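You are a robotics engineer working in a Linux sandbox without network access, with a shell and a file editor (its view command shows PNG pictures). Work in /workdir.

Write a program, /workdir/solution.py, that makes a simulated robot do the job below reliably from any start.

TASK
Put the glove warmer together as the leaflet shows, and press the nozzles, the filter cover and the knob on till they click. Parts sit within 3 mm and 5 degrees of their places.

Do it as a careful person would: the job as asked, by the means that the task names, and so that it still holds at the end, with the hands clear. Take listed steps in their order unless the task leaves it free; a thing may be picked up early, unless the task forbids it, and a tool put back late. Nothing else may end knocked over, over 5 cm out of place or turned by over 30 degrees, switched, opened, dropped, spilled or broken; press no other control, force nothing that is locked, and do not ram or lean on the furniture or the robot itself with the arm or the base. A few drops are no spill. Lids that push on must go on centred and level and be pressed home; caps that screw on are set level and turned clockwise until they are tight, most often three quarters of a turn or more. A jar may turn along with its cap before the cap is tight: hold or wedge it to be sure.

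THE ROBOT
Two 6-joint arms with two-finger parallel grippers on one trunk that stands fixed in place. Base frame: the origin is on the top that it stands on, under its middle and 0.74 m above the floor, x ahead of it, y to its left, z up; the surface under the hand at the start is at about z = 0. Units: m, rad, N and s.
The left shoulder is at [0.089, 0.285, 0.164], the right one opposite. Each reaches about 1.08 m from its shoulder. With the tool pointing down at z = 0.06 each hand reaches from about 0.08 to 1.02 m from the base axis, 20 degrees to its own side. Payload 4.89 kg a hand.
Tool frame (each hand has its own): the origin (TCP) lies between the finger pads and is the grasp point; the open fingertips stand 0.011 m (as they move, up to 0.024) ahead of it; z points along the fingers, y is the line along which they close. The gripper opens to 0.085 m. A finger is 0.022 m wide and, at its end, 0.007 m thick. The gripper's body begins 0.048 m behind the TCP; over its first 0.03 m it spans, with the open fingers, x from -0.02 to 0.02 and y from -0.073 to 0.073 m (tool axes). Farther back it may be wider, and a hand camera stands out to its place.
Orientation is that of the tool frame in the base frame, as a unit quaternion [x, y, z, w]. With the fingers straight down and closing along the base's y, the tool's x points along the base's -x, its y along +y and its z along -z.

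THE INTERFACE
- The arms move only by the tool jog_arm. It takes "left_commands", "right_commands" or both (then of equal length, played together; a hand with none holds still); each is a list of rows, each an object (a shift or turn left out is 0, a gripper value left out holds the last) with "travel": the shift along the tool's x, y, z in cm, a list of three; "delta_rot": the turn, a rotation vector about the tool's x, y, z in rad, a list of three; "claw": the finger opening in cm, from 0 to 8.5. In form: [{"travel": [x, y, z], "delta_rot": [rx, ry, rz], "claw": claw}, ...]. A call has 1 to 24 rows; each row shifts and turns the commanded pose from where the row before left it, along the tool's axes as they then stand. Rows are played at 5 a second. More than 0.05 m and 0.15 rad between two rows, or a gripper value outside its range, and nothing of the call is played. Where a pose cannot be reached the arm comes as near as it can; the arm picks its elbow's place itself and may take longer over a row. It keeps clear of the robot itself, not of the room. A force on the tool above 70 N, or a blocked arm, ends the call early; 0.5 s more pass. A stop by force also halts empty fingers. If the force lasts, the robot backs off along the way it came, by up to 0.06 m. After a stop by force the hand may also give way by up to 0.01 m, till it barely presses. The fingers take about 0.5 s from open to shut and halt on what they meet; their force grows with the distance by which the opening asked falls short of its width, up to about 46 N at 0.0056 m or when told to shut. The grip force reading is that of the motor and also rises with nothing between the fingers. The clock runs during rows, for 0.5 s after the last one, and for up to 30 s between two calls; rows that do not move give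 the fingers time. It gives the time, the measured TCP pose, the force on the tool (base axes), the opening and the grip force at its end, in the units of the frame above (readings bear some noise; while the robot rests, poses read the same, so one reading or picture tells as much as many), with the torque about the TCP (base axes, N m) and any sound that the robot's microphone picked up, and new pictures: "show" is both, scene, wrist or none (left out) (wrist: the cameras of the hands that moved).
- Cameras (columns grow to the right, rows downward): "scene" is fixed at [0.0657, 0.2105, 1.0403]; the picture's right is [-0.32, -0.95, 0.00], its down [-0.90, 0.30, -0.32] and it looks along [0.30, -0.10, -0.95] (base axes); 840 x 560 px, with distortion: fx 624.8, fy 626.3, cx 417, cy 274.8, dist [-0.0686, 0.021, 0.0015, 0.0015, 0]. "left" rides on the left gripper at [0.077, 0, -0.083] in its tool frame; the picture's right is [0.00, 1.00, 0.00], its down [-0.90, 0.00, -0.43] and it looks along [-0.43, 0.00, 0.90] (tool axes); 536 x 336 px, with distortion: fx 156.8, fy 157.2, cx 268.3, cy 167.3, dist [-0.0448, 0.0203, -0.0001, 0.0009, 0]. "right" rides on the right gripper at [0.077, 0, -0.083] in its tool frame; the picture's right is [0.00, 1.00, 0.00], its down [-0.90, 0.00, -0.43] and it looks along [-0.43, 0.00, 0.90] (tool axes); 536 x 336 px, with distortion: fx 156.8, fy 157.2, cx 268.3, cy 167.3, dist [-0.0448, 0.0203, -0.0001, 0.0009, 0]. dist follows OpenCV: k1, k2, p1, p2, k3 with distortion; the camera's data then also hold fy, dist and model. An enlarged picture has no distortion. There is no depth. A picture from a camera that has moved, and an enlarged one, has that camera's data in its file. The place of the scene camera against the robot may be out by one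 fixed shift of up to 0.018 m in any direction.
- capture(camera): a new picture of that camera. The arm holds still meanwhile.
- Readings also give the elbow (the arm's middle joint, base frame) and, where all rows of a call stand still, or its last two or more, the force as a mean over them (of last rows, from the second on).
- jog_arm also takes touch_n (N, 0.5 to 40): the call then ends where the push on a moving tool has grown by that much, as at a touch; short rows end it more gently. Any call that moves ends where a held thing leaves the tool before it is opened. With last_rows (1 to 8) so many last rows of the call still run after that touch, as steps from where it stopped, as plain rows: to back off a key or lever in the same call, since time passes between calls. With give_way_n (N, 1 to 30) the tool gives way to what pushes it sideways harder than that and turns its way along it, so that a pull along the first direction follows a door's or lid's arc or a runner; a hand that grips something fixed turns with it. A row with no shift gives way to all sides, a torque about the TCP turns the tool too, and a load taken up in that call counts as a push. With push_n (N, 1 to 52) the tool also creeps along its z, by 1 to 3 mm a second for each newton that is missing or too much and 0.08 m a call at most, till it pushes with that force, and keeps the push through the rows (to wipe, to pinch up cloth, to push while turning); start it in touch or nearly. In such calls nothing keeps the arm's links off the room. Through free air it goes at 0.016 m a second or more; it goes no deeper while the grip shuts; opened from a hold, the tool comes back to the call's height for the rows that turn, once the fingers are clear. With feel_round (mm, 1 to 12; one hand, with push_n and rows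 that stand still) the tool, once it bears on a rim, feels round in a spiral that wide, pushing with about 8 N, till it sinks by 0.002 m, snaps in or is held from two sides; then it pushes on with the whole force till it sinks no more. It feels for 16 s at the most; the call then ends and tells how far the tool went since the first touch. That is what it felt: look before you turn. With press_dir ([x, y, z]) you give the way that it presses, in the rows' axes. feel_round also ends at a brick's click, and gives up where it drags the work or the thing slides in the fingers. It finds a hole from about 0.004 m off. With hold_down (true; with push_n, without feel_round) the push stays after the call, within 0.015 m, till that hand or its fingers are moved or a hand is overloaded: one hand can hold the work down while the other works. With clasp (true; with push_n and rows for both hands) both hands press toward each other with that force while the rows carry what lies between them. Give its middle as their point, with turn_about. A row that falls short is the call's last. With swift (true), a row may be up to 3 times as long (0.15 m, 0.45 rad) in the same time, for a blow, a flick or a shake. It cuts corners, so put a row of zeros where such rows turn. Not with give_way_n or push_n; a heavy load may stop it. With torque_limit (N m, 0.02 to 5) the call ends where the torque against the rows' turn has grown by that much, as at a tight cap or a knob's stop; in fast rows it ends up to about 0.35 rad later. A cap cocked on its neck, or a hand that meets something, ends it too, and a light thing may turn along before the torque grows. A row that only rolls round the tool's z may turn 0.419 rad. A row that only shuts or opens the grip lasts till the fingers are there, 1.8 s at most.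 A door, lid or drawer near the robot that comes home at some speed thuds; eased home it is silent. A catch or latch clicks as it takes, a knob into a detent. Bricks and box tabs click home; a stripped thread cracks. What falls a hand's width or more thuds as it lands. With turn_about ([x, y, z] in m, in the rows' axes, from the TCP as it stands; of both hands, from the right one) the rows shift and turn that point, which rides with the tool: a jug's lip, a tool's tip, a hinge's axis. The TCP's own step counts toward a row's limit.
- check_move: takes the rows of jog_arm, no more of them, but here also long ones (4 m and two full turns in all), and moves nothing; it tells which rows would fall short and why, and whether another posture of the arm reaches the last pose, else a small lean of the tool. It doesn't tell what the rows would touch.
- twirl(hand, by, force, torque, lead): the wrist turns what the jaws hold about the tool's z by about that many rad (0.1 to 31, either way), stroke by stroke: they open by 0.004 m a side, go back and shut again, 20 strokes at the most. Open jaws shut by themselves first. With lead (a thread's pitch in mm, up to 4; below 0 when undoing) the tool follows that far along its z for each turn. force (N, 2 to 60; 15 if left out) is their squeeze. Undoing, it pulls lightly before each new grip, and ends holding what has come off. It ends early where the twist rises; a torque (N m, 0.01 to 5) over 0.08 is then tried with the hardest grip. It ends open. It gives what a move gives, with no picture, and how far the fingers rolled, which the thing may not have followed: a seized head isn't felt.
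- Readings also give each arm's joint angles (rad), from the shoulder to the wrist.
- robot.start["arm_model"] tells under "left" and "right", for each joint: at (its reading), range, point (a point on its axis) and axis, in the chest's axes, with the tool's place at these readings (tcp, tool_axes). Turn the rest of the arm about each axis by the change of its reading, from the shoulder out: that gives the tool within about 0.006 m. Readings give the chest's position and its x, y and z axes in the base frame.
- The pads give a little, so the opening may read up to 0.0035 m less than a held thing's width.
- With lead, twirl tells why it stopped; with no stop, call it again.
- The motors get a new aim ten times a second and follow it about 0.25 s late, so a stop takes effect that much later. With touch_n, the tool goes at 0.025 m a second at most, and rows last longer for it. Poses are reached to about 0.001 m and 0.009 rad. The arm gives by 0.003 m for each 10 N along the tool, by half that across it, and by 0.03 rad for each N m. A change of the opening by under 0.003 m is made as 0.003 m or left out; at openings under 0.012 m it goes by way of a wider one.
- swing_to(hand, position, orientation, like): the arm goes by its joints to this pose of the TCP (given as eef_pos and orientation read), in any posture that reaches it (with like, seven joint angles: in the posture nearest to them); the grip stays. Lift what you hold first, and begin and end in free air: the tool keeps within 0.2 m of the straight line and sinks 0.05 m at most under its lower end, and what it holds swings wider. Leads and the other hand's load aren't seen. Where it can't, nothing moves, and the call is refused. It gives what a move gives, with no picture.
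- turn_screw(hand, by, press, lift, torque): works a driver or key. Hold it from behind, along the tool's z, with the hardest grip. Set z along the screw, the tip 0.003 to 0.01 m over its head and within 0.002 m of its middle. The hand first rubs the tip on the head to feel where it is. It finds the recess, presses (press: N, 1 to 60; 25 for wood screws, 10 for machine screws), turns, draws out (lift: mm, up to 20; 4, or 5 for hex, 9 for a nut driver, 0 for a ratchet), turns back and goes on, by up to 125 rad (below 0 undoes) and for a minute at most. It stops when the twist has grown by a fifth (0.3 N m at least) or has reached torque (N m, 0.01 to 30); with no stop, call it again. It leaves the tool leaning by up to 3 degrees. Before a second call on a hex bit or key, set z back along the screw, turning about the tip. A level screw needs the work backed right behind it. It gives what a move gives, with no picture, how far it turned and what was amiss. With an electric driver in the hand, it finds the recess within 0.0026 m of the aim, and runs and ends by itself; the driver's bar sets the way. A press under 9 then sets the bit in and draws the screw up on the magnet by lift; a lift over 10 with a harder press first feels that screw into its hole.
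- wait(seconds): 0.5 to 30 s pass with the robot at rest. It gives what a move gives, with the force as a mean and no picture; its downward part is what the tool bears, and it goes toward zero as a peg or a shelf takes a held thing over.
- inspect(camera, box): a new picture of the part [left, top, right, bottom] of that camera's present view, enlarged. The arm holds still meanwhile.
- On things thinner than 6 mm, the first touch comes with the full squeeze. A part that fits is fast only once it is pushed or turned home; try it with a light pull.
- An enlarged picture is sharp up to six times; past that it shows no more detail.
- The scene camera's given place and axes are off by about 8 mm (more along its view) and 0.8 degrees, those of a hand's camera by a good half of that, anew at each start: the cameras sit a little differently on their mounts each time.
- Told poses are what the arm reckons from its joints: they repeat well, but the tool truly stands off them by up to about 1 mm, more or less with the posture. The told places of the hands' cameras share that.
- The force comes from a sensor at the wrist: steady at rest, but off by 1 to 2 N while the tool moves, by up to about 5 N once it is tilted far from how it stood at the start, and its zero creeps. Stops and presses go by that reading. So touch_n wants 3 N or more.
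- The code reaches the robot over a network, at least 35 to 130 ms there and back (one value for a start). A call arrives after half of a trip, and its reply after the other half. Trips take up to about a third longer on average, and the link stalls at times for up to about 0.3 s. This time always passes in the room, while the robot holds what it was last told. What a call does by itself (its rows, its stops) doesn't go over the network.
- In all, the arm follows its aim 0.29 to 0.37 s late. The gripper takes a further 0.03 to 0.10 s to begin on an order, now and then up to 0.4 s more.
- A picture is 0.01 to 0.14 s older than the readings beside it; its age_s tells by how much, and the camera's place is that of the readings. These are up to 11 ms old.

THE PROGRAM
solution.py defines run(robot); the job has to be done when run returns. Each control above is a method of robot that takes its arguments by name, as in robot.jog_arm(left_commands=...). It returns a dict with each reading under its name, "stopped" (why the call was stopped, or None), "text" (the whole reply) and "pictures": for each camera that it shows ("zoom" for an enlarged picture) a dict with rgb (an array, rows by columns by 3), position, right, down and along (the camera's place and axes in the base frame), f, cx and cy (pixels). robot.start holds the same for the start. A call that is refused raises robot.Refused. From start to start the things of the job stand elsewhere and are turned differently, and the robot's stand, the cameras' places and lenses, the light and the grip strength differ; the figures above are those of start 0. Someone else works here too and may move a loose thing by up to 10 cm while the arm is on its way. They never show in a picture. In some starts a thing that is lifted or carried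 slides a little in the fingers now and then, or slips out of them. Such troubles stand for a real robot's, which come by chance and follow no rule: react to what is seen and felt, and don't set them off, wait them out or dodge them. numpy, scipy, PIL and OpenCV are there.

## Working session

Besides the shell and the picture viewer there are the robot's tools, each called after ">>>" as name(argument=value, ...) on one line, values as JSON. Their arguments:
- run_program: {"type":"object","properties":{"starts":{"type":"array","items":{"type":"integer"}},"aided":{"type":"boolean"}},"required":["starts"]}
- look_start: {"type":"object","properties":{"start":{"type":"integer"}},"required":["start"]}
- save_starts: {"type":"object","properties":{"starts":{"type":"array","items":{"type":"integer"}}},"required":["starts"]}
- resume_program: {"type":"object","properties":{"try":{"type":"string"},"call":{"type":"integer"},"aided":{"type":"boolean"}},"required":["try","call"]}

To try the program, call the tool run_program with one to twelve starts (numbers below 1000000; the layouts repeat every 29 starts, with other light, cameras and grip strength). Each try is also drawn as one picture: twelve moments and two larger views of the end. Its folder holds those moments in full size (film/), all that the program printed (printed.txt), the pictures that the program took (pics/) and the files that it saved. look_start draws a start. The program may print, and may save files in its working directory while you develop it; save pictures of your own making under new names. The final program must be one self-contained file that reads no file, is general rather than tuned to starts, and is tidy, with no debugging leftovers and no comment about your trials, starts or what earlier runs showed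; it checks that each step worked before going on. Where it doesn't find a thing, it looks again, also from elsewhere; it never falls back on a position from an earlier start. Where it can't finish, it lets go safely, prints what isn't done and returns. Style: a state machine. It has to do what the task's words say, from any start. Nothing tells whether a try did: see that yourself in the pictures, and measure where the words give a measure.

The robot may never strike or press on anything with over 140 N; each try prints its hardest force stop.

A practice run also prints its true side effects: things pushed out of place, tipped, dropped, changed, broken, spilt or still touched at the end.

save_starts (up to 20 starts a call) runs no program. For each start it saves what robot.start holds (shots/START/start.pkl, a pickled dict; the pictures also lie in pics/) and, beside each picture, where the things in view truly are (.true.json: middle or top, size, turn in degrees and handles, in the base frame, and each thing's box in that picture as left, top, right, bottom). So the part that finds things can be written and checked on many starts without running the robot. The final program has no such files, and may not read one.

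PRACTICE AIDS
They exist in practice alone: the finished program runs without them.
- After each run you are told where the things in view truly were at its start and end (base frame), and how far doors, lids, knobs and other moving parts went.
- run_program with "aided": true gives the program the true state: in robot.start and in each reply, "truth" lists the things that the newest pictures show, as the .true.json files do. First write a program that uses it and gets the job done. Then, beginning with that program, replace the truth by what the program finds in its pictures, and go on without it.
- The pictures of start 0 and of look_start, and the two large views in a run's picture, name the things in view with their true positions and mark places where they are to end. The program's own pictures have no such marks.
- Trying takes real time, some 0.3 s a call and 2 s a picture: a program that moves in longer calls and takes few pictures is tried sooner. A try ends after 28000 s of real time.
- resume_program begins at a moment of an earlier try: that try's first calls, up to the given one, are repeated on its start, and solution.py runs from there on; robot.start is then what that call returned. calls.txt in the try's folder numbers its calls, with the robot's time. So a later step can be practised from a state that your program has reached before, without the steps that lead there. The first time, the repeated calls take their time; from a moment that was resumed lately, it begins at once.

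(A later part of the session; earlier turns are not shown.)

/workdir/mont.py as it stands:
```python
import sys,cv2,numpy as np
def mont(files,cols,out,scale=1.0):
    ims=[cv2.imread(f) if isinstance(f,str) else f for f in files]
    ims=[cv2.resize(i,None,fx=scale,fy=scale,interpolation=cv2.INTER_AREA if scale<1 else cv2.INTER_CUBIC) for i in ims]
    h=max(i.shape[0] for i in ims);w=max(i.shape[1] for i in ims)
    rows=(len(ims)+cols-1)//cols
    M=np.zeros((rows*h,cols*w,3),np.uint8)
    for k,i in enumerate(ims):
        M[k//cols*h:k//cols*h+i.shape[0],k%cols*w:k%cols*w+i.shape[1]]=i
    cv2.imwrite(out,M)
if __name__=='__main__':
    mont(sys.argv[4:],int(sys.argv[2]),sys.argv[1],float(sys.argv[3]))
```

>>> run_program(starts=[4], aided=true)

```text
start 4: the program ran to its end; ended at 1 s after 9 calls; force stops 0; side effects: none; picture: runs/004_start4/film.png
truly, at the start (base frame, m): warmer base middle [0.261, 0.149, 0.04], turned -79.0 degrees; short tube middle [0.215, 0.386, 0.056], turned -94.0 degrees; long tube middle [0.413, 0.371, 0.083], turned -94.0 degrees; long tube middle [0.347, 0.376, 0.083], turned -94.0 degrees; short tube middle [0.281, 0.381, 0.056], turned -94.0 degrees; air filter middle [0.232, 0.515, 0.014], turned -91.0 degrees; drip tray middle [0.419, -0.068, 0.01], turned -92.0 degrees; nozzle middle [0.111, -0.095, 0.024], turned -122.0 degrees; nozzle middle [0.191, -0.056, 0.03], turned -62.0 degrees; nozzle middle [0.312, -0.141, 0.03], turned -90.0 degrees; nozzle middle [0.291, -0.072, 0.024], turned -77.0 degrees; filter cover middle [0.37, 0.519, 0.01], turned -68.0 degrees; timer knob middle [0.484, -0.132, 0.01], turned -111.0 degrees; leaflet middle [0.569, 0.142, 0.133], turned -89.0 degrees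; tube holder middle [0.314, 0.379, 0.011], turned -94.0 degrees; leaflet middle [0.851, 0.15, 0.133], turned 90.0 degrees
truly, at the end (base frame, m): warmer base middle [0.261, 0.149, 0.04], turned -79.0 degrees; short tube middle [0.215, 0.386, 0.056], turned -94.0 degrees; long tube middle [0.413, 0.371, 0.083], turned -94.0 degrees; long tube middle [0.347, 0.376, 0.083], turned -94.0 degrees; short tube middle [0.281, 0.381, 0.056], turned -94.0 degrees; air filter middle [0.232, 0.515, 0.014], turned -91.0 degrees; drip tray middle [0.419, -0.068, 0.01], turned -92.0 degrees; nozzle middle [0.111, -0.095, 0.024], turned -122.0 degrees; nozzle middle [0.191, -0.056, 0.03], turned -62.0 degrees; nozzle middle [0.312, -0.141, 0.03], turned -90.0 degrees; nozzle middle [0.291, -0.072, 0.024], turned -77.0 degrees; filter cover middle [0.37, 0.519, 0.01], turned -68.0 degrees; timer knob middle [0.484, -0.132, 0.01], turned -111.0 degrees; leaflet middle [0.569, 0.142, 0.133], turned -89.0 degrees; tube holder middle [0.314, 0.379, 0.011], turned -94.0 degrees; leaflet middle [0.851, 0.15, 0.133], turned 90.0 degrees
], 'size': [0.032, 0.03, 0.099], 'yaw': -94.0, 'tilt': 0, 'foot_top_z': [0.006, 0.105]}, {'name': 'air filter', 'centre': [0.232, 0.515, 0.014], 'size': [0.046, 0.046, 0.028], 'yaw': -91.0, 'tilt': 0, 'foot_top_z': [0.0, 0.028]}, {'name': 'drip tray', 'centre': [0.419, -0.068, 0.01], 'size': [0.1, 0.05, 0.02], 'yaw': -92.0, 'tilt': 0, 'foot_top_z': [0.0, 0.02]}, {'name': 'nozzle', 'centre': [0.111, -0.095, 0.024], 'size': [0.038, 0.038, 0.048], 'yaw': -122.0, 'tilt': 0, 'foot_top_z': [0.0, 0.048]}, {'name': 'nozzle', 'centre': [0.191, -0.056, 0.03], 'size': [0.038, 0.038, 0.06], 'yaw': -62.0, 'tilt': 0, 'foot_top_z': [0.0, 0.06]}, {'name': 'nozzle',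 'centre': [0.312, -0.141, 0.03], 'size': [0.038, 0.038, 0.06], 'yaw': -90.0, 'tilt': 0, 'foot_top_z': [0.0, 0.06]}, {'name': 'nozzle', 'centre': [0.291, -0.072, 0.024], 'size': [0.038, 0.038, 0.048], 'yaw': -77.0, 'tilt': 0, 'foot_top_z': [0.0, 0.048]}, {'name': 'filter cover', 'centre': [0.37, 0.519, 0.01], 'size': [0.056, 0.056, 0.02], 'yaw': -68.0, 'tilt': 0, 'foot_top_z': [0.0, 0.02]}, {'name': 'timer knob', 'centre': [0.484, -0.132, 0.01], 'size': [0.032, 0.032, 0.02], 'yaw': -111.0, 'tilt': 0, 'foot_top_z': [0.0, 0.02]}, {'name': 'leaflet', 'centre': [0.569, 0.142, 0.133], 'size': [0.42, 0.193, 0.265], 'yaw': -89.0, 'tilt': 0, 'foot_top_z': [0.0, 0.265]}, {'name': 'tube holder', 'centre': [0.314, 0.379, 0.011], 'size': [0.07, 0.27, 0.022], 'yaw': -94.0, 'tilt': 0, 'foot_top_z': [0.0, 0.022]}, {'name': 'leaflet', 'centre': [0.851, 0.15, 0.133], 'size': [0.42, 0.193, 0.265], 'yaw': 90.0, 'tilt': 0, 'foot_top_z': [0.0, 0.265]}]
2.41 times; it has an f, cx and cy of its own
zoom {'position': array([ 0.0671, -0.0215,  1.0195]), 'right': array([ 0.3625, -0.932 ,  0.    ]), 'down': array([-0.8903, -0.3463, -0.2957]), 'along': array([ 0.2756,  0.1072, -0.9553]), 'f': 1367.4, 'cx': 326.8, 'cy': 575.7, 'age_s': 0.119, 'rgb': (564, 840, 3)}
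zoom {'position': array([0.4609, 0.3753, 0.3537]), 'right': array([ 6.0e-04,  1.0e+00, -1.6e-03]), 'down': array([9.035e-01, 2.000e-04, 4.285e-01]), 'along': array([ 0.4285, -0.0017, -0.9035]), 'f': 503.5, 'cx': 263.1, 'cy': 548.8, 'age_s': 0.085, 'rgb': (332, 536, 3)}
zoom {'position': array([0.4609, 0.3753, 0.3537]), 'right': array([ 6.0e-04,  1.0e+00, -1.6e-03]), 'down': array([9.035e-01, 2.000e-04, 4.285e-01]), 'along': array([ 0.4285, -0.0017, -0.9035]), 'f': 151.5, 'cx': 268.9, 'cy': 165.1, 'age_s': 0.109, 'rgb': (332, 536, 3)}
0.97 times; it has an f, cx and cy of its own
```

```bash
cd /workdir; ls -R runs/004_start4; cat runs/004_start4/calls.txt; head -c 1500 runs/004_start4/printed.txt; cd runs/004_start4/pics; python3 /workdir/mont.py /workdir/w/a.png 2 1 $(ls *zoom*.png | sed -n 2,5p); python3 /workdir/mont.py /workdir/w/b.png 2 1 $(ls *zoom*.png | sed -n '1p;6,8p')
```

```text
runs/004_start4:
calls.txt
film
film.png
pics
printed.txt
solution.py

runs/004_start4/film:
00_0s.png
01_0s.png
02_0s.png
03_0s.png
04_0s.png
05_0s.png
06_1s.png
07_1s.png
08_1s.png
09_1s.png
10_1s.png
11_1s.png

runs/004_start4/pics:
000_left.json
000_left.png
000_right.json
000_right.png
000_scene.json
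000_scene.png
001_zoom.json
001_zoom.png
002_zoom.json
002_zoom.png
003_zoom.json
003_zoom.png
004_zoom.json
004_zoom.png
005_zoom.json
005_zoom.png
006_zoom.json
006_zoom.png
007_zoom.json
007_zoom.png
008_zoom.json
008_zoom.png
009_zoom.json
009_zoom.png
1 0.1 s inspect
2 0.2 s inspect
3 0.3 s inspect
4 0.4 s inspect
5 0.5 s inspect
6 0.6 s inspect
7 0.8 s inspect
8 0.9 s inspect
9 1.0 s inspect
['Refused', 'start']
dict_keys(['stopped', 'text', 'time', 'left_eef_pos', 'left_orientation', 'left_force', 'left_torque', 'left_finger_gap', 'left_finger_force', 'left_joint angles', 'left_elbow', 'right_eef_pos', 'right_orientation', 'right_force', 'right_torque', 'right_finger_gap', 'right_finger_force', 'right_joint angles', 'right_elbow', 'chest position', 'chest axes', 'truth', 'pictures', 'arm_model'])
[{'name': 'warmer base', 'centre': [0.261, 0.149, 0.04], 'size': [0.3, 0.152, 0.079], 'yaw': -79.0, 'tilt': 0, 'foot_top_z': [0.0, 0.079]}, {'name': 'short tube', 'centre': [0.215, 0.386, 0.056], 'size': [0.032, 0.03, 0.099], 'yaw': -94.0, 'tilt': 0, 'foot_top_z': [0.006, 0.105]}, {'name': 'long tube', 'centre': [0.413, 0.371, 0.083], 'size': [0.032, 0.03, 0.154], 'yaw': -94.0, 'tilt': 0, 'foot_top_z': [0.006, 0.16]}, {'name': 'long tube', 'centre': [0.347, 0.376, 0.083], 'size': [0.032, 0.03, 0.154], 'yaw': -94.0, 'tilt': 0, 'foot_top_z': [0.006, 0.16]}, {'name': 'short tube', 'centre': [0.281, 0.381, 0.056], 'size': [0.032, 0.03, 0.099], 'yaw': -94.0, 'tilt': 0, 'foot_top_z': [0.006, 0.105]}, {'name': 'air filter', 'centre': [0.232, 0.515, 0.014], 'size': [0.046, 0.046, 0.028], 'yaw': -91.0, 'tilt': 0, 'foot_top_z': [0.0, 0.028]}, {'name': 'drip tray', 'centre': [0.419, -0.068, 0.01], 'size': [0.1, 0.05, 0.02], 'yaw': -92.0, 'tilt': 0, 'foot_top_z': [0.0, 0.02]}, {'name':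 'nozzle', 'centre': [0.111, -0.095, 0.024], 'size': [0.038, 0.038, 0.048], 'yaw': -122.0, 'tilt':
```

View /workdir/w/a.png

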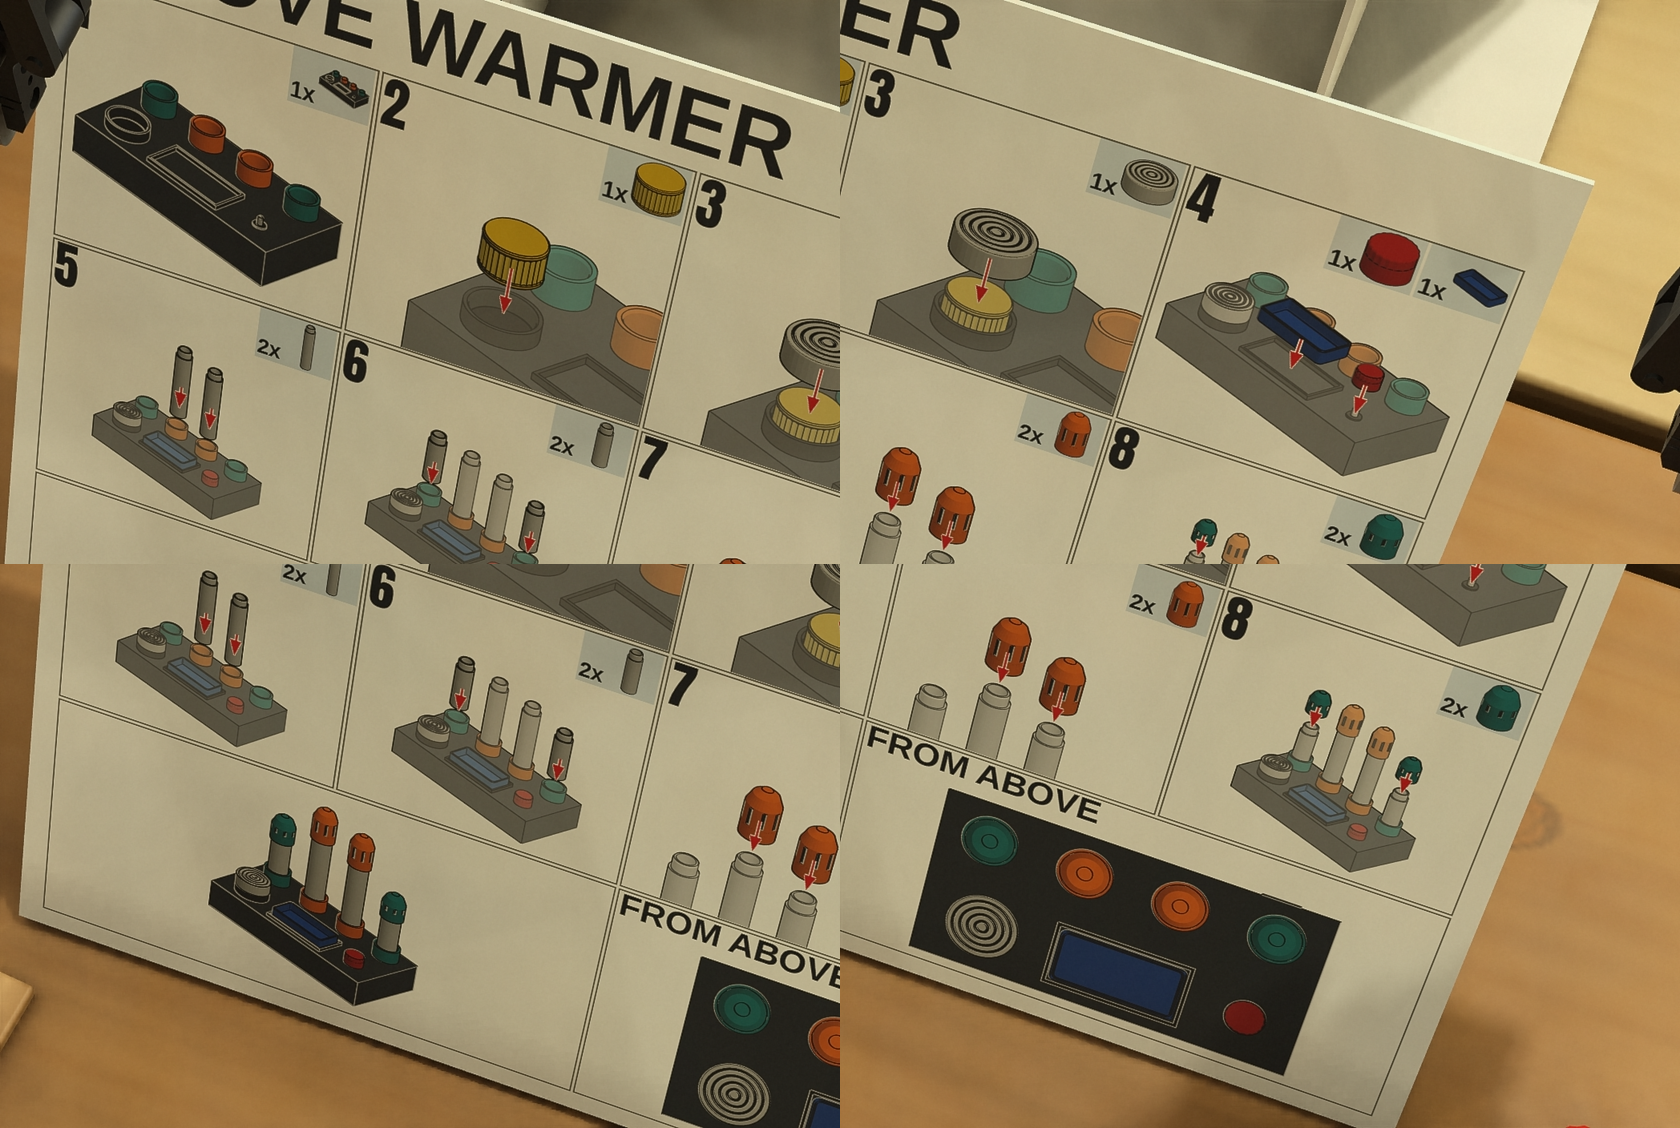

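View /workdir/w/b.png

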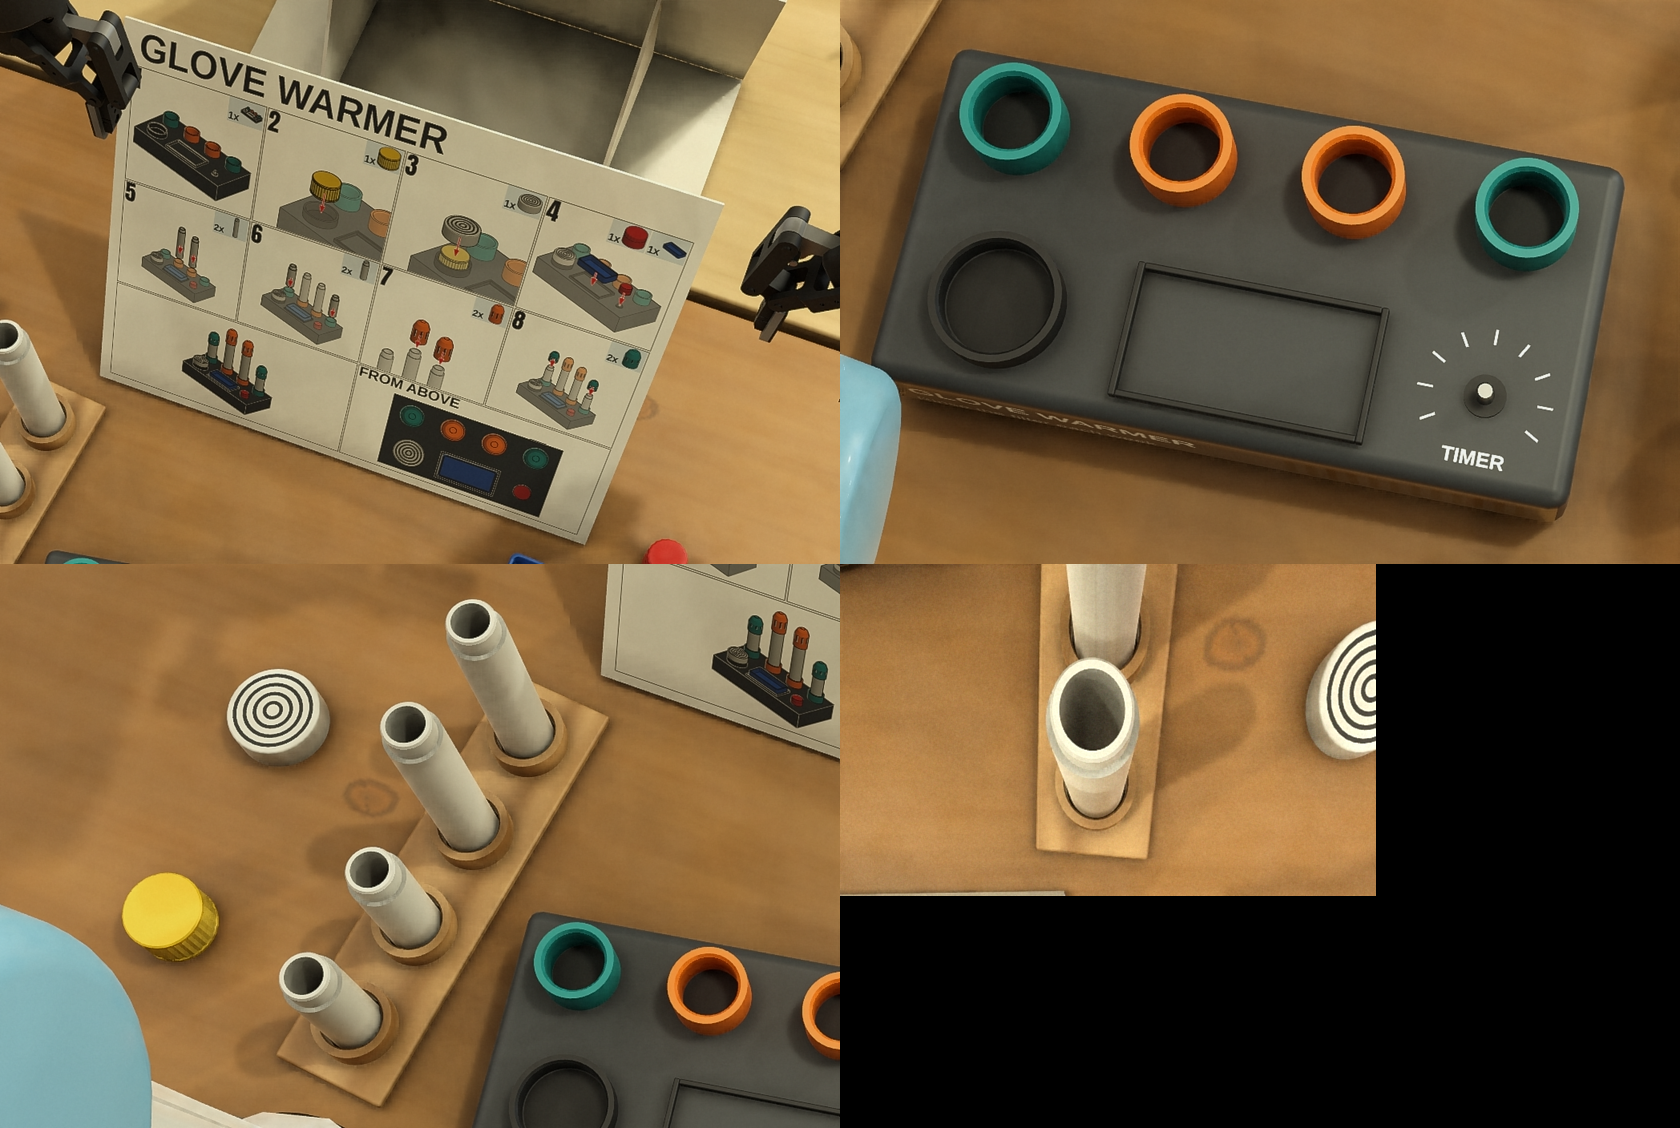

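```bash
cd /workdir; python3 mont.py w/b.png 4 0.58 shots/{14,15,16,17,18,19,20,21,22,23,24,25,26,27,28}/pics/000_scene.png; python3 - <<'E'
import json,numpy as np
for s in range(29):
    th={}
    for c in ['scene','left','right']:
        for t in json.load(open(f'shots/{s}/pics/000_{c}.true.json'))['things']:
            th[(t['name'],tuple(t['centre']))]=t
    def g(n): return sorted([tuple(t['centre'][:2]) for t in th.values() if t['name']==n])
    dl=lambda p: round(float(np.hypot(p[0]-.06,p[1]-.42)),3)
    dr=lambda p: round(float(np.hypot(p[0]-.06,p[1]+.42)),3)
    print(s,'short',[(p,dl(p)) for p in g('short tube')],'filter',[(p,dl(p),dr(p)) for p in g('air filter')],'leaf',[(t['centre'][:2],t['yaw']) for t in th.values() if t['name']=='leaflet' and t['yaw']<0],'tray',g('drip tray'),'knob',g('timer knob'))
E
```

```text
0 short [((0.241, 0.386), 0.184), ((0.307, 0.388), 0.249)] filter [((0.187, 0.486), 0.143, 0.915)] leaf [([0.574, 0.064], -96.0)] tray [(0.393, -0.062)] knob [(0.455, -0.206)]
1 short [((0.224, 0.37), 0.171), ((0.29, 0.376), 0.234)] filter [((0.288, 0.517), 0.248, 0.964)] leaf [([0.57, 0.043], -84.0)] tray [(0.393, -0.094)] knob [(0.404, -0.223)]
2 short [((0.217, 0.392), 0.159), ((0.283, 0.39), 0.225)] filter [((0.202, 0.467), 0.15, 0.898)] leaf [([0.583, 0.198], -87.0)] tray [(0.412, -0.046)] knob [(0.422, -0.175)]
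3 short [((0.219, 0.365), 0.168), ((0.285, 0.369), 0.231)] filter [((0.215, 0.467), 0.162, 0.9)] leaf [([0.594, 0.167], -91.0)] tray [(0.416, 0.001)] knob [(0.461, -0.193)]
4 short [((0.215, 0.386), 0.159), ((0.281, 0.381), 0.224)] filter [((0.232, 0.515), 0.196, 0.951)] leaf [([0.569, 0.142], -89.0)] tray [(0.419, -0.068)] knob [(0.484, -0.132)]
5 short [((0.176, 0.38), 0.123), ((0.242, 0.383), 0.186)] filter [((0.204, 0.513), 0.171, 0.944)] leaf [([0.598, 0.177], -89.0)] tray [(0.433, 0.029)] knob [(0.326, -0.198)]
6 short [((0.201, 0.38), 0.147), ((0.266, 0.384), 0.209)] filter [] leaf [([0.607, 0.111], -87.0)] tray [(0.422, -0.048)] knob [(0.323, -0.257)]
7 short [((0.21, 0.37), 0.158), ((0.276, 0.376), 0.22)] filter [((0.244, 0.501), 0.201, 0.939)] leaf [([0.59, 0.168], -97.0)] tray [(0.409, -0.088)] knob [(0.392, -0.237)]
8 short [((0.239, 0.374), 0.185), ((0.305, 0.38), 0.248)] filter [((0.27, 0.52), 0.233, 0.963)] leaf [([0.613, 0.122], -93.0)] tray [(0.43, -0.075)] knob [(0.53, -0.15)]
9 short [((0.206, 0.378), 0.152), ((0.272, 0.381), 0.216)] filter [((0.223, 0.509), 0.186, 0.943)] leaf [([0.576, 0.055], -93.0)] tray [(0.416, -0.096)] knob [(0.363, -0.228)]
10 short [((0.204, 0.335), 0.167), ((0.269, 0.346), 0.222)] filter [((0.226, 0.469), 0.173, 0.904)] leaf [([0.578, 0.212], -95.0)] tray [(0.412, -0.07)] knob [(0.416, -0.174)]
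11 short [((0.259, 0.359), 0.208), ((0.325, 0.367), 0.27)] filter [((0.298, 0.483), 0.246, 0.934)] leaf [([0.599, 0.046], -96.0)] tray [(0.43, -0.075)] knob [(0.41, -0.197)]
12 short [((0.21, 0.36), 0.162), ((0.276, 0.36), 0.224)] filter [((0.33, 0.49), 0.279, 0.949)] leaf [([0.595, 0.224], -89.0)] tray [(0.432, -0.012)] knob [(0.392, -0.225)]
13 short [((0.197, 0.344), 0.157), ((0.262, 0.335), 0.219)] filter [] leaf [([0.532, 0.039], -98.0)] tray [(0.353, -0.153)] knob [(0.441, -0.236)]
14 short [((0.211, 0.373), 0.158), ((0.277, 0.378), 0.221)] filter [((0.354, 0.502), 0.305, 0.968)] leaf [([0.611, 0.169], -87.0)] tray [(0.42, -0.079)] knob [(0.306, -0.077)]
15 short [((0.187, 0.374), 0.135), ((0.253, 0.379), 0.197)] filter [((0.273, 0.527), 0.238, 0.971)] leaf [([0.578, 0.04], -92.0)] tray [(0.411, -0.043)] knob [(0.285, -0.255)]
16 short [((0.192, 0.37), 0.141), ((0.257, 0.377), 0.202)] filter [((0.27, 0.487), 0.22, 0.931)] leaf [([0.572, 0.256], -87.0)] tray [(0.413, -0.012)] knob [(0.45, -0.196)]
17 short [((0.23, 0.392), 0.172), ((0.296, 0.394), 0.237)] filter [((0.264, 0.518), 0.226, 0.96)] leaf [] tray [(0.472, -0.076)] knob [(0.408, -0.183)]
18 short [((0.251, 0.366), 0.198), ((0.317, 0.365), 0.263)] filter [] leaf [([0.586, 0.053], -84.0)] tray [(0.4, -0.022)] knob [(0.418, -0.205)]
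19 short [((0.174, 0.386), 0.119), ((0.24, 0.379), 0.185)] filter [((0.235, 0.494), 0.19, 0.931)] leaf [([0.595, 0.073], -93.0)] tray [(0.399, -0.084)] knob [(0.278, -0.206)]
20 short [((0.26, 0.346), 0.213), ((0.326, 0.346), 0.276)] filter [((0.181, 0.489), 0.139, 0.917)] leaf [([0.611, 0.145], -91.0)] tray [(0.431, -0.021)] knob [(0.408, -0.159)]
21 short [((0.202, 0.37), 0.151), ((0.268, 0.369), 0.214)] filter [((0.18, 0.482), 0.135, 0.91)] leaf [([0.596, 0.046], -98.0)] tray [(0.415, -0.016)] knob [(0.394, -0.244)]
22 short [((0.205, 0.383), 0.15), ((0.271, 0.379), 0.215)] filter [((0.227, 0.512), 0.191, 0.947)] leaf [([0.596, 0.042], -91.0)] tray [(0.412, -0.03)] knob [(0.459, -0.207)]
23 short [((0.28, 0.387), 0.222)] filter [((0.34, 0.482), 0.287, 0.944)] leaf [([0.597, 0.086], -89.0)] tray [(0.431, -0.033)] knob [(0.442, -0.14)]
24 short [((0.207, 0.38), 0.152), ((0.273, 0.379), 0.217)] filter [((0.235, 0.527), 0.205, 0.963)] leaf [([0.59, 0.109], -88.0)] tray [(0.415, -0.024)] knob [(0.394, -0.148)]
25 short [((0.232, 0.361), 0.182), ((0.297, 0.371), 0.242)] filter [((0.197, 0.513), 0.166, 0.943)] leaf [([0.619, 0.117], -89.0)] tray [(0.454, 0.038)] knob [(0.294, -0.227)]
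26 short [((0.221, 0.392), 0.163), ((0.287, 0.389), 0.229)] filter [((0.253, 0.518), 0.216, 0.958)] leaf [([0.597, 0.228], -92.0)] tray [(0.425, -0.075)] knob [(0.412, -0.18)]
27 short [((0.169, 0.356), 0.126), ((0.233, 0.369), 0.18)] filter [((0.186, 0.482), 0.14, 0.911)] leaf [([0.602, 0.03], -96.0)] tray [(0.407, -0.049)] knob [(0.447, -0.198)]
28 short [((0.178, 0.371), 0.128), ((0.244, 0.378), 0.189)] filter [((0.256, 0.512), 0.217, 0.952)] leaf [([0.581, 0.137], -84.0)] tray [(0.405, -0.086)] knob [(0.405, -0.174)]
```

View /workdir/w/b.png

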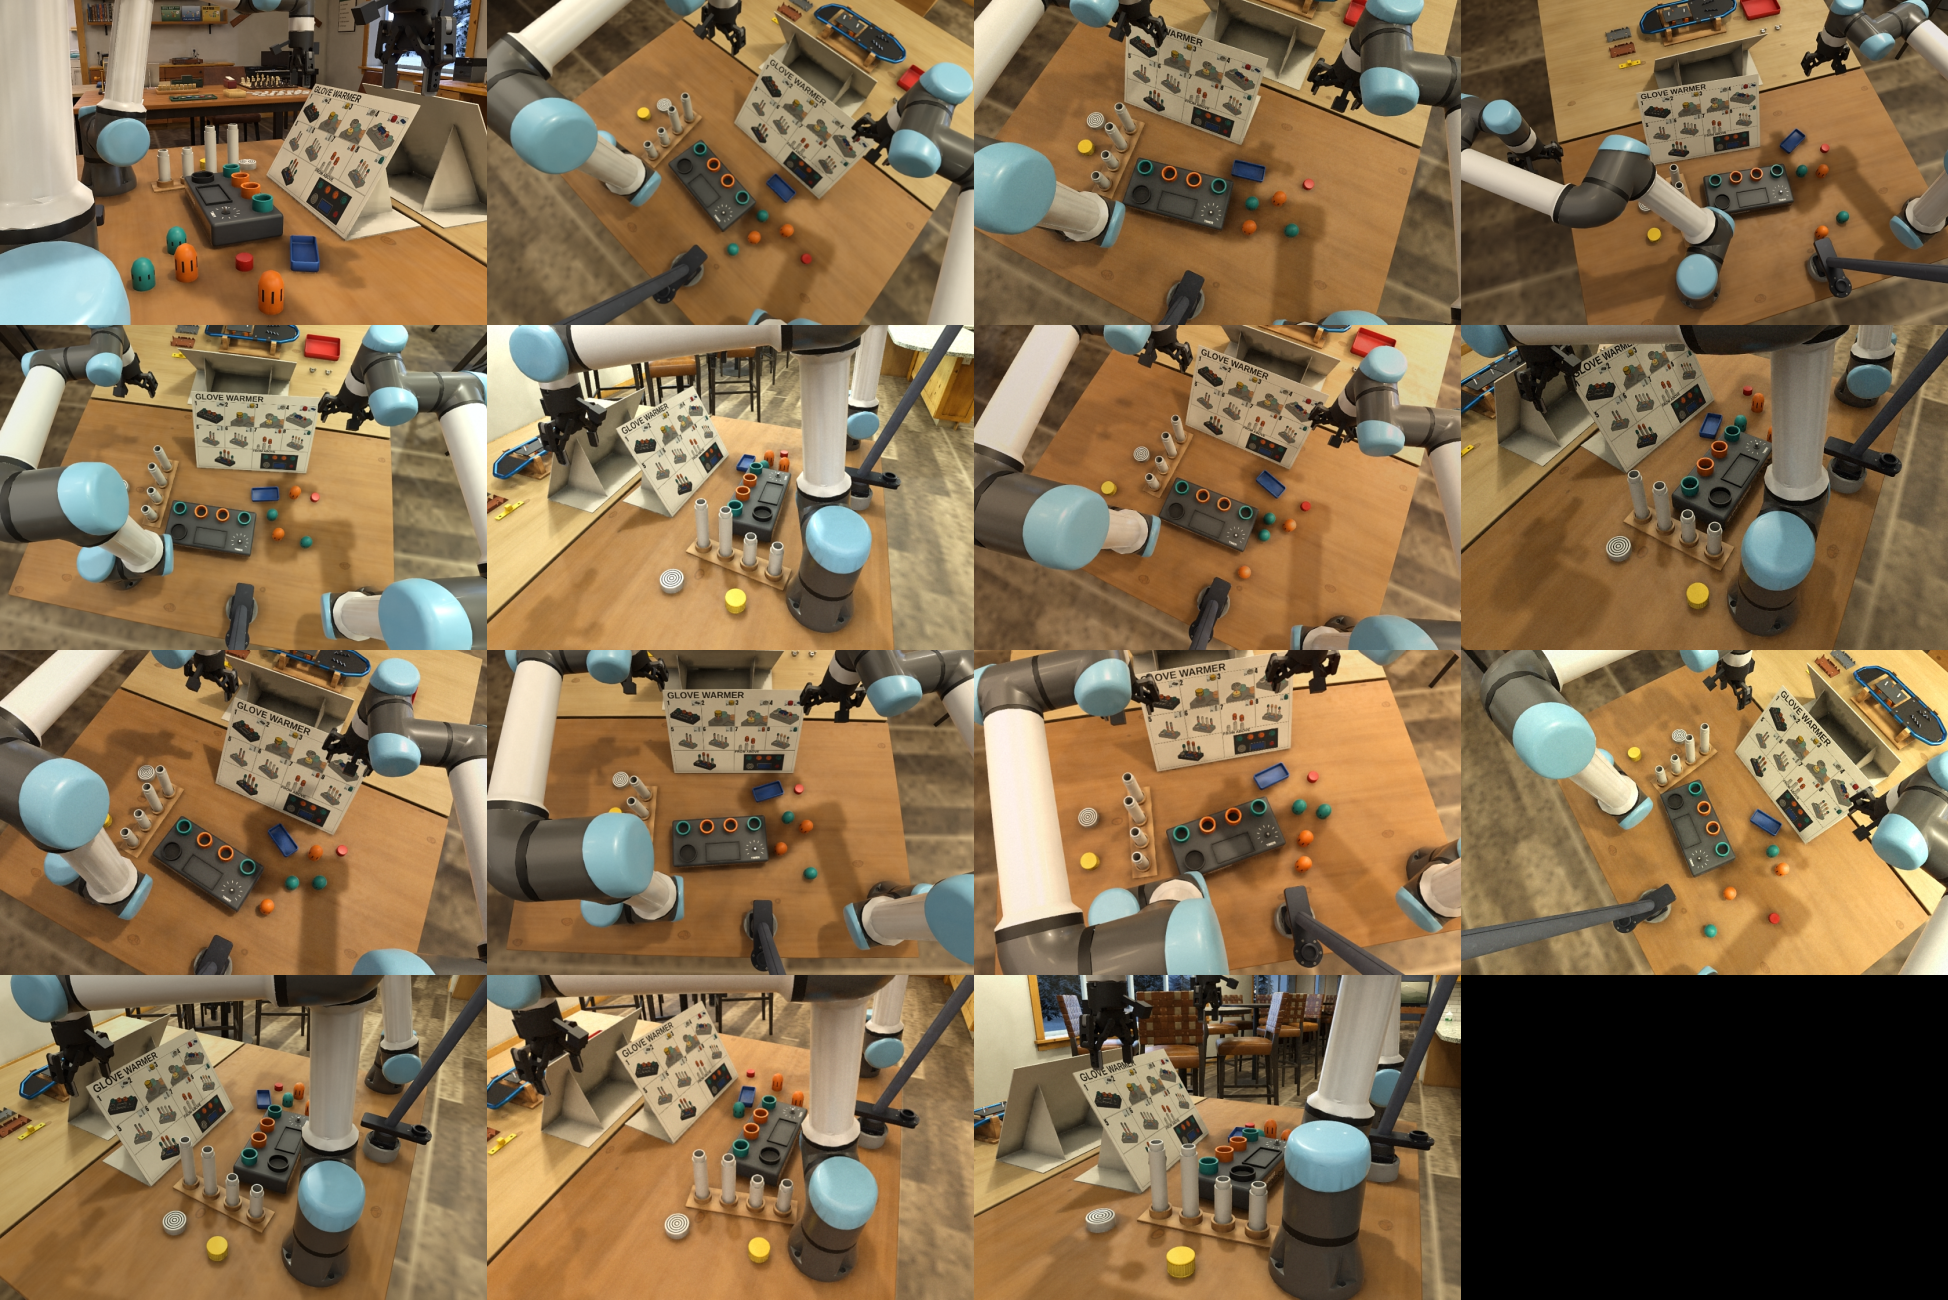

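```bash
cd /workdir; cat > solution.py <<'E'
import numpy as np, cv2, pickle, time
from scipy.spatial.transform import Rotation as Rot
def down(yaw,tilt=0,tdir=0):
    # yaw: heading of the camera side (tool x)
    x=np.array([np.cos(yaw),np.sin(yaw),0]);z=np.array([0,0,-1.]);R=np.c_[x,np.cross(z,x),z]
    return Rot.from_rotvec(tilt*np.array([np.sin(tdir),-np.cos(tdir),0])).as_matrix()@R
def pose(r,h): return np.array(r[h+'_eef_pos']),Rot.from_quat(r[h+'_orientation']).as_matrix()
def rows(p,R,way,split=True):
    out=[]
    for q,S in way:
        rv=Rot.from_matrix(R.T@S).as_rotvec()
        n=max(1,int(np.ceil(max(np.linalg.norm(q-p)/0.045,np.linalg.norm(rv)/0.14)))) if split else 1
        d=(q-p)/n
        for i in range(n):
            out.append(dict(travel=list(100*R.T@d),delta_rot=list(rv/n)))
            R=R@Rot.from_rotvec(rv/n).as_matrix()
        p=q
    return out
def run(robot):
    r=robot.start
    def chk(h,way):
        p,R=pose(r,h)
        t=time.time()
        a=robot.check_move(**{h+'_commands':rows(p,R,way,False)})
        print('----',h,way[-1][0],time.time()-t); print({k:v for k,v in a.items() if k not in('truth',)})
    A=np.array
    for yaw in (180,90,10):
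        y=np.radians(yaw)
        chk('left',[(A([.4,.4,.3]),down(y)),(A([.24,.38,.25]),down(y)),(A([.24,.38,.09]),down(y))])
        chk('left',[(A([.4,.4,.3]),down(y)),(A([.176,.38,.25]),down(y)),(A([.176,.38,.09]),down(y))])
        chk('left',[(A([.4,.4,.3]),down(y)),(A([.18,.485,.25]),down(y)),(A([.18,.485,.018]),down(y))])
        chk('right',[(A([.3,0,.3]),down(y)),(A([.176,.38,.25]),down(y)),(A([.176,.38,.09]),down(y))])
    def mv(h,way):
        nonlocal r
        p,R=pose(r,h)
        rs=rows(p,R,way)
        for i in range(0,len(rs),24):
            t=time.time()
            r=robot.jog_arm(**{h+'_commands':rs[i:i+24]})
            print(time.time()-t,r['text'])
    mv('right',[(A([.33,-.1,.3]),down(np.pi))])
    mv('right',[(A([.33,-.1,.3]),down(np.pi))])
    r=robot.wait(seconds=0.5);print(r['text'])
    r=robot.capture(camera='right');print(r['text'], r.keys())
    mv('right',[(A([.33,.1,.2]),down(np.pi))])
    r=robot.capture(camera='right')
    r=robot.jog_arm(right_commands=[dict(claw=3)],show='both');print(r['text'], r.keys())
E
```

```text
(no output)
```

>>> run_program(starts=[4])

```text
start 4: the program crashed; ended at 5 s after 16 calls; force stops 0; side effects: none; picture: runs/005_start4/film.png
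truly, at the start (base frame, m): warmer base middle [0.261, 0.149, 0.04], turned -79.0 degrees; short tube middle [0.215, 0.386, 0.056], turned -94.0 degrees; long tube middle [0.413, 0.371, 0.083], turned -94.0 degrees; long tube middle [0.347, 0.376, 0.083], turned -94.0 degrees; short tube middle [0.281, 0.381, 0.056], turned -94.0 degrees; air filter middle [0.232, 0.515, 0.014], turned -91.0 degrees; drip tray middle [0.419, -0.068, 0.01], turned -92.0 degrees; nozzle middle [0.111, -0.095, 0.024], turned -122.0 degrees; nozzle middle [0.191, -0.056, 0.03], turned -62.0 degrees; nozzle middle [0.312, -0.141, 0.03], turned -90.0 degrees; nozzle middle [0.291, -0.072, 0.024], turned -77.0 degrees; filter cover middle [0.37, 0.519, 0.01], turned -68.0 degrees; timer knob middle [0.484, -0.132, 0.01], turned -111.0 degrees; leaflet middle [0.569, 0.142, 0.133], turned -89.0 degrees; tube holder middle [0.314, 0.379, 0.011], turned -94.0 degrees; leaflet middle [0.851, 0.15, 0.133], turned 90.0 degrees
truly, at the end (base frame, m): warmer base middle [0.261, 0.149, 0.04], turned -79.0 degrees; short tube middle [0.215, 0.386, 0.056], turned -94.0 degrees; long tube middle [0.413, 0.371, 0.083], turned -94.0 degrees; long tube middle [0.347, 0.376, 0.083], turned -94.0 degrees; short tube middle [0.281, 0.381, 0.056], turned -94.0 degrees; air filter middle [0.232, 0.515, 0.014], turned -91.0 degrees; drip tray middle [0.419, -0.068, 0.01], turned -92.0 degrees; nozzle middle [0.111, -0.095, 0.024], turned -122.0 degrees; nozzle middle [0.191, -0.056, 0.03], turned -62.0 degrees; nozzle middle [0.312, -0.141, 0.03], turned -90.0 degrees; nozzle middle [0.291, -0.072, 0.024], turned -77.0 degrees; filter cover middle [0.37, 0.519, 0.01], turned -68.0 degrees; timer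 knob middle [0.484, -0.132, 0.01], turned -111.0 degrees; leaflet middle [0.569, 0.142, 0.133], turned -89.0 degrees; tube holder middle [0.314, 0.379, 0.011], turned -94.0 degrees; leaflet middle [0.851, 0.15, 0.133], turned 90.0 degrees
0.4632, 0.579]
right joints allow a turn about the tool's z of: [2.443, -3.491]
chest position: [-0.0001, 0.0001, 0.1642]
chest axes: [[1.0, -0.0001, 0.0], [0.0001, 1.0, 0.0], [0.0, 0.0, 1.0]]
0.564659595489502 time: 4.0
left_eef_pos: [0.5379, 0.376, 0.2704]
left_orientation: [0.001, 1.0, 0.0, 0.0]
left_force: [-0.1, -0.2, -0.1]
left_torque: [0.03, 0.0, 0.0]
left_finger_gap: 0.0853
left_finger_force: 0.0
left_joint angles: [-0.192, -0.056, 0.0, 1.822, 1.765, 1.571, -0.192]
left_elbow: [0.0379, 0.4091, 0.5881]
right_eef_pos: [0.3301, -0.1003, 0.2997]
right_orientation: [0.001, 1.0, 0.0, 0.0]
right_force: [0.9, 0.3, 1.0]
right_torque: [-0.03, 0.16, 0.01]
right_finger_gap: 0.0853
right_finger_force: 0.0
right_joint angles: [0.545, -0.222, 0.0, 1.887, 1.665, 1.571, 0.545]
right_elbow: [-0.024, -0.4621, 0.579]
right joints allow a turn about the tool's z of: [2.443, -3.491]
chest position: [0.0, 0.0001, 0.1642]
chest axes: [[1.0, 0.0, 0.0], [0.0, 1.0, 0.0], [0.0, 0.0, 1.0]]
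time: 5.1
left_eef_pos: [0.5379, 0.376, 0.2704]
left_orientation: [0.001, 1.0, 0.0, 0.0]
left_force: [-0.2, -0.2, -0.3]
left_mean force: [-0.07, -0.07, -0.11]
left_torque: [0.03, -0.03, 0.01]
left_finger_gap: 0.0853
left_finger_force: 0.1
left_joint angles: [-0.192, -0.056, 0.0, 1.822, 1.765, 1.571, -0.192]
left_elbow: [0.0379, 0.4091, 0.5881]
right_eef_pos: [0.3301, -0.1003, 0.2997]
right_orientation: [0.001, 1.0, 0.0, 0.0]
right_force: [0.6, 0.4, 0.6]
right_mean force: [0.67, 0.42, 0.68]
right_torque: [-0.04, 0.11, 0.01]
right_finger_gap: 0.0853
right_finger_force: 0.1
right_joint angles: [0.545, -0.222, 0.0, 1.887, 1.665, 1.571, 0.545]
right_elbow: [-0.024, -0.4621, 0.579]
chest position: [0.0, 0.0001, 0.1642]
chest axes: [[1.0, 0.0, 0.0], [0.0, 1.0, 0.0], [0.0, 0.0, 1.0]]
taken dict_keys(['stopped', 'text', 'taken', 'pictures'])
Traceback (most recent call last):
  File "solution.py", line 45, in run
    mv('right',[(A([.33,.1,.2]),down(np.pi))])
    ~~^^^^^^^^^^^^^^^^^^^^^^^^^^^^^^^^^^^^^^^^
  File "solution.py", line 35, in mv
    p,R=pose(r,h)
        ~~~~^^^^^
  File "solution.py", line 7, in pose
    def pose(r,h): return np.array(r[h+'_eef_pos']),Rot.from_quat(r[h+'_orientation']).as_matrix()
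                                   ~^^^^^^^^^^^^^^
KeyError: 'right_eef_pos'
```

```bash
cd /workdir; head -c 7000 runs/005_start4/printed.txt
```

```text
---- left [0.24 0.38 0.09] 0.18303251266479492
{'stopped': None, 'text': "left hand would fall short: row 3 (row 3: the arm would meet the robot's body; short by 0.049 m and 0.0 rad; no clear posture reaches the last pose from here; it does with the tool turned by [0.0, 0.262, 0.0] rad about the base axes)", 'left hand would fall short': "row 3 (row 3: the arm would meet the robot's body; short by 0.049 m and 0.0 rad; no clear posture reaches the last pose from here; it does with the tool turned by [0.0, 0.262, 0.0] rad about the base axes)", 'pictures': {}}
---- left [0.176 0.38  0.09 ] 0.18587589263916016
{'stopped': None, 'text': "left hand would fall short: row 2, 3 (row 2: the arm would meet the robot's body; short by 0.058 m and 0.0 rad; no clear posture reaches the last pose from here)", 'left hand would fall short': "row 2, 3 (row 2: the arm would meet the robot's body; short by 0.058 m and 0.0 rad; no clear posture reaches the last pose from here)", 'pictures': {}}
---- left [0.18  0.485 0.018] 0.2801060676574707
{'stopped': None, 'text': "left hand would fall short: row 2, 3 (row 2: the arm would meet the robot's body; short by 0.077 m and 0.0 rad; no clear posture reaches the last pose from here; it does with the tool turned by [-0.367, 0.367, 0.0] rad about the base axes)", 'left hand would fall short': "row 2, 3 (row 2: the arm would meet the robot's body; short by 0.077 m and 0.0 rad; no clear posture reaches the last pose from here; it does with the tool turned by [-0.367, 0.367, 0.0] rad about the base axes)", 'pictures': {}}
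---- right [0.176 0.38  0.09 ] 0.21817731857299805
{'stopped': None, 'text': 'right hand would fall short: row 2, 3 (row 2: the arm would meet the other arm; short by 0.136 m and 0.0 rad; no clear posture reaches the last pose from here; it does with the tool turned by [0.0, 0.524, 0.0] rad about the base axes)', 'right hand would fall short': 'row 2, 3 (row 2: the arm would meet the other arm; short by 0.136 m and 0.0 rad; no clear posture reaches the last pose from here; it does with the tool turned by [0.0, 0.524, 0.0] rad about the base axes)', 'pictures': {}}
---- left [0.24 0.38 0.09] 0.16157889366149902
{'stopped': None, 'text': "left hand would fall short: row 3 (row 3: the arm would meet the robot's body; short by 0.117 m and 0.0 rad; no clear posture reaches the last pose from here; it does with the tool turned by [0.0, 0.262, 0.0] rad about the base axes)", 'left hand would fall short': "row 3 (row 3: the arm would meet the robot's body; short by 0.117 m and 0.0 rad; no clear posture reaches the last pose from here; it does with the tool turned by [0.0, 0.262, 0.0] rad about the base axes)", 'pictures': {}}
---- left [0.176 0.38  0.09 ] 0.20901083946228027
{'stopped': None, 'text': "left hand would fall short: row 2, 3 (row 2: the arm would meet the robot's body; short by 0.058 m and 0.0 rad; no clear posture reaches the last pose from here)", 'left hand would fall short': "row 2, 3 (row 2: the arm would meet the robot's body; short by 0.058 m and 0.0 rad; no clear posture reaches the last pose from here)", 'pictures': {}}
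---- left [0.18  0.485 0.018] 0.21104717254638672
{'stopped': None, 'text': "left hand would fall short: row 2, 3 (row 2: the arm would meet the robot's body; short by 0.077 m and 0.0 rad; no clear posture reaches the last pose from here)", 'left hand would fall short': "row 2, 3 (row 2: the arm would meet the robot's body; short by 0.077 m and 0.0 rad; no clear posture reaches the last pose from here)", 'pictures': {}}
---- right [0.176 0.38  0.09 ] 0.2596914768218994
{'stopped': None, 'text': 'right hand would fall short: row 2, 3 (row 2: the arm would meet the other arm; short by 0.097 m and 0.0 rad; no clear posture reaches the last pose from here)', 'right hand would fall short': 'row 2, 3 (row 2: the arm would meet the other arm; short by 0.097 m and 0.0 rad; no clear posture reaches the last pose from here)', 'pictures': {}}
---- left [0.24 0.38 0.09] 0.17499208450317383
{'stopped': None, 'text': 'left hand would fall short: row 1, 2, 3 (row 1: joint 6 at its end (1 is at the shoulder); short by 0.011 m and 0.227 rad; no clear posture reaches the last pose from here; it does with the tool turned by [0.262, 0.052, 0.0] rad about the base axes)', 'left hand would fall short': 'row 1, 2, 3 (row 1: joint 6 at its end (1 is at the shoulder); short by 0.011 m and 0.227 rad; no clear posture reaches the last pose from here; it does with the tool turned by [0.262, 0.052, 0.0] rad about the base axes)', 'pictures': {}}
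---- left [0.176 0.38  0.09 ] 0.17595744132995605
{'stopped': None, 'text': 'left hand would fall short: row 1, 2, 3 (row 1: joint 6 at its end (1 is at the shoulder); short by 0.011 m and 0.227 rad; no clear posture reaches the last pose from here; it does with the tool turned by [0.524, 0.087, 0.0] rad about the base axes)', 'left hand would fall short': 'row 1, 2, 3 (row 1: joint 6 at its end (1 is at the shoulder); short by 0.011 m and 0.227 rad; no clear posture reaches the last pose from here; it does with the tool turned by [0.524, 0.087, 0.0] rad about the base axes)', 'pictures': {}}
---- left [0.18  0.485 0.018] 0.19979286193847656
{'stopped': None, 'text': 'left hand would fall short: row 1, 2, 3 (row 1: joint 6 at its end (1 is at the shoulder); short by 0.011 m and 0.227 rad; no clear posture reaches the last pose from here; it does with the tool turned by [-0.087, 0.524, 0.0] rad about the base axes)', 'left hand would fall short': 'row 1, 2, 3 (row 1: joint 6 at its end (1 is at the shoulder); short by 0.011 m and 0.227 rad; no clear posture reaches the last pose from here; it does with the tool turned by [-0.087, 0.524, 0.0] rad about the base axes)', 'pictures': {}}
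---- right [0.176 0.38  0.09 ] 0.21372079849243164
{'stopped': None, 'text': 'right hand would fall short: row 1, 2, 3 (row 1: joint 6 at its end (1 is at the shoulder); short by 0.055 m and 0.559 rad; no clear posture reaches the last pose from here; it does with the tool turned by [0.297, 0.436, 0.0] rad about the base axes)', 'right hand would fall short': 'row 1, 2, 3 (row 1: joint 6 at its end (1 is at the shoulder); short by 0.055 m and 0.559 rad; no clear posture reaches the last pose from here; it does with the tool turned by [0.297, 0.436, 0.0] rad about the base axes)', 'pictures': {}}
1.1499059200286865 time: 3.1
left_eef_pos: [0.5379, 0.3758, 0.2704]
left_orientation: [0.001, 1.0, 0.0, 0.0]
left_force: [0.0, -0.2, -0.1]
left_torque: [0.03, -0.01, 0.0]
left_finger_gap: 0.0853
left_finger_force: 0.0
left_joint angles: [-0.19, -0.056, 0.0, 1.822, 1.765, 1.571, -0.192]
left_elbow: [0.0379, 0.4091, 0.5881]
right_eef_pos: [0.33, -0.1003, 0.2997]
right_orientation: [0.001, 1.0, 0.0, 0.001]
right_force: [0.2, 0.3, 0.8]
right_torque: [-0.02, 0.05, 0.01]
right_finger_gap: 0.0853
right_finger_force: 0.1
right_joint angles: [0.545, -0.222, 0.0, 1.887, 1.665, 1.573, 0.546]
right_elbow: [-0.024, -0.4632, 0.579]
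```

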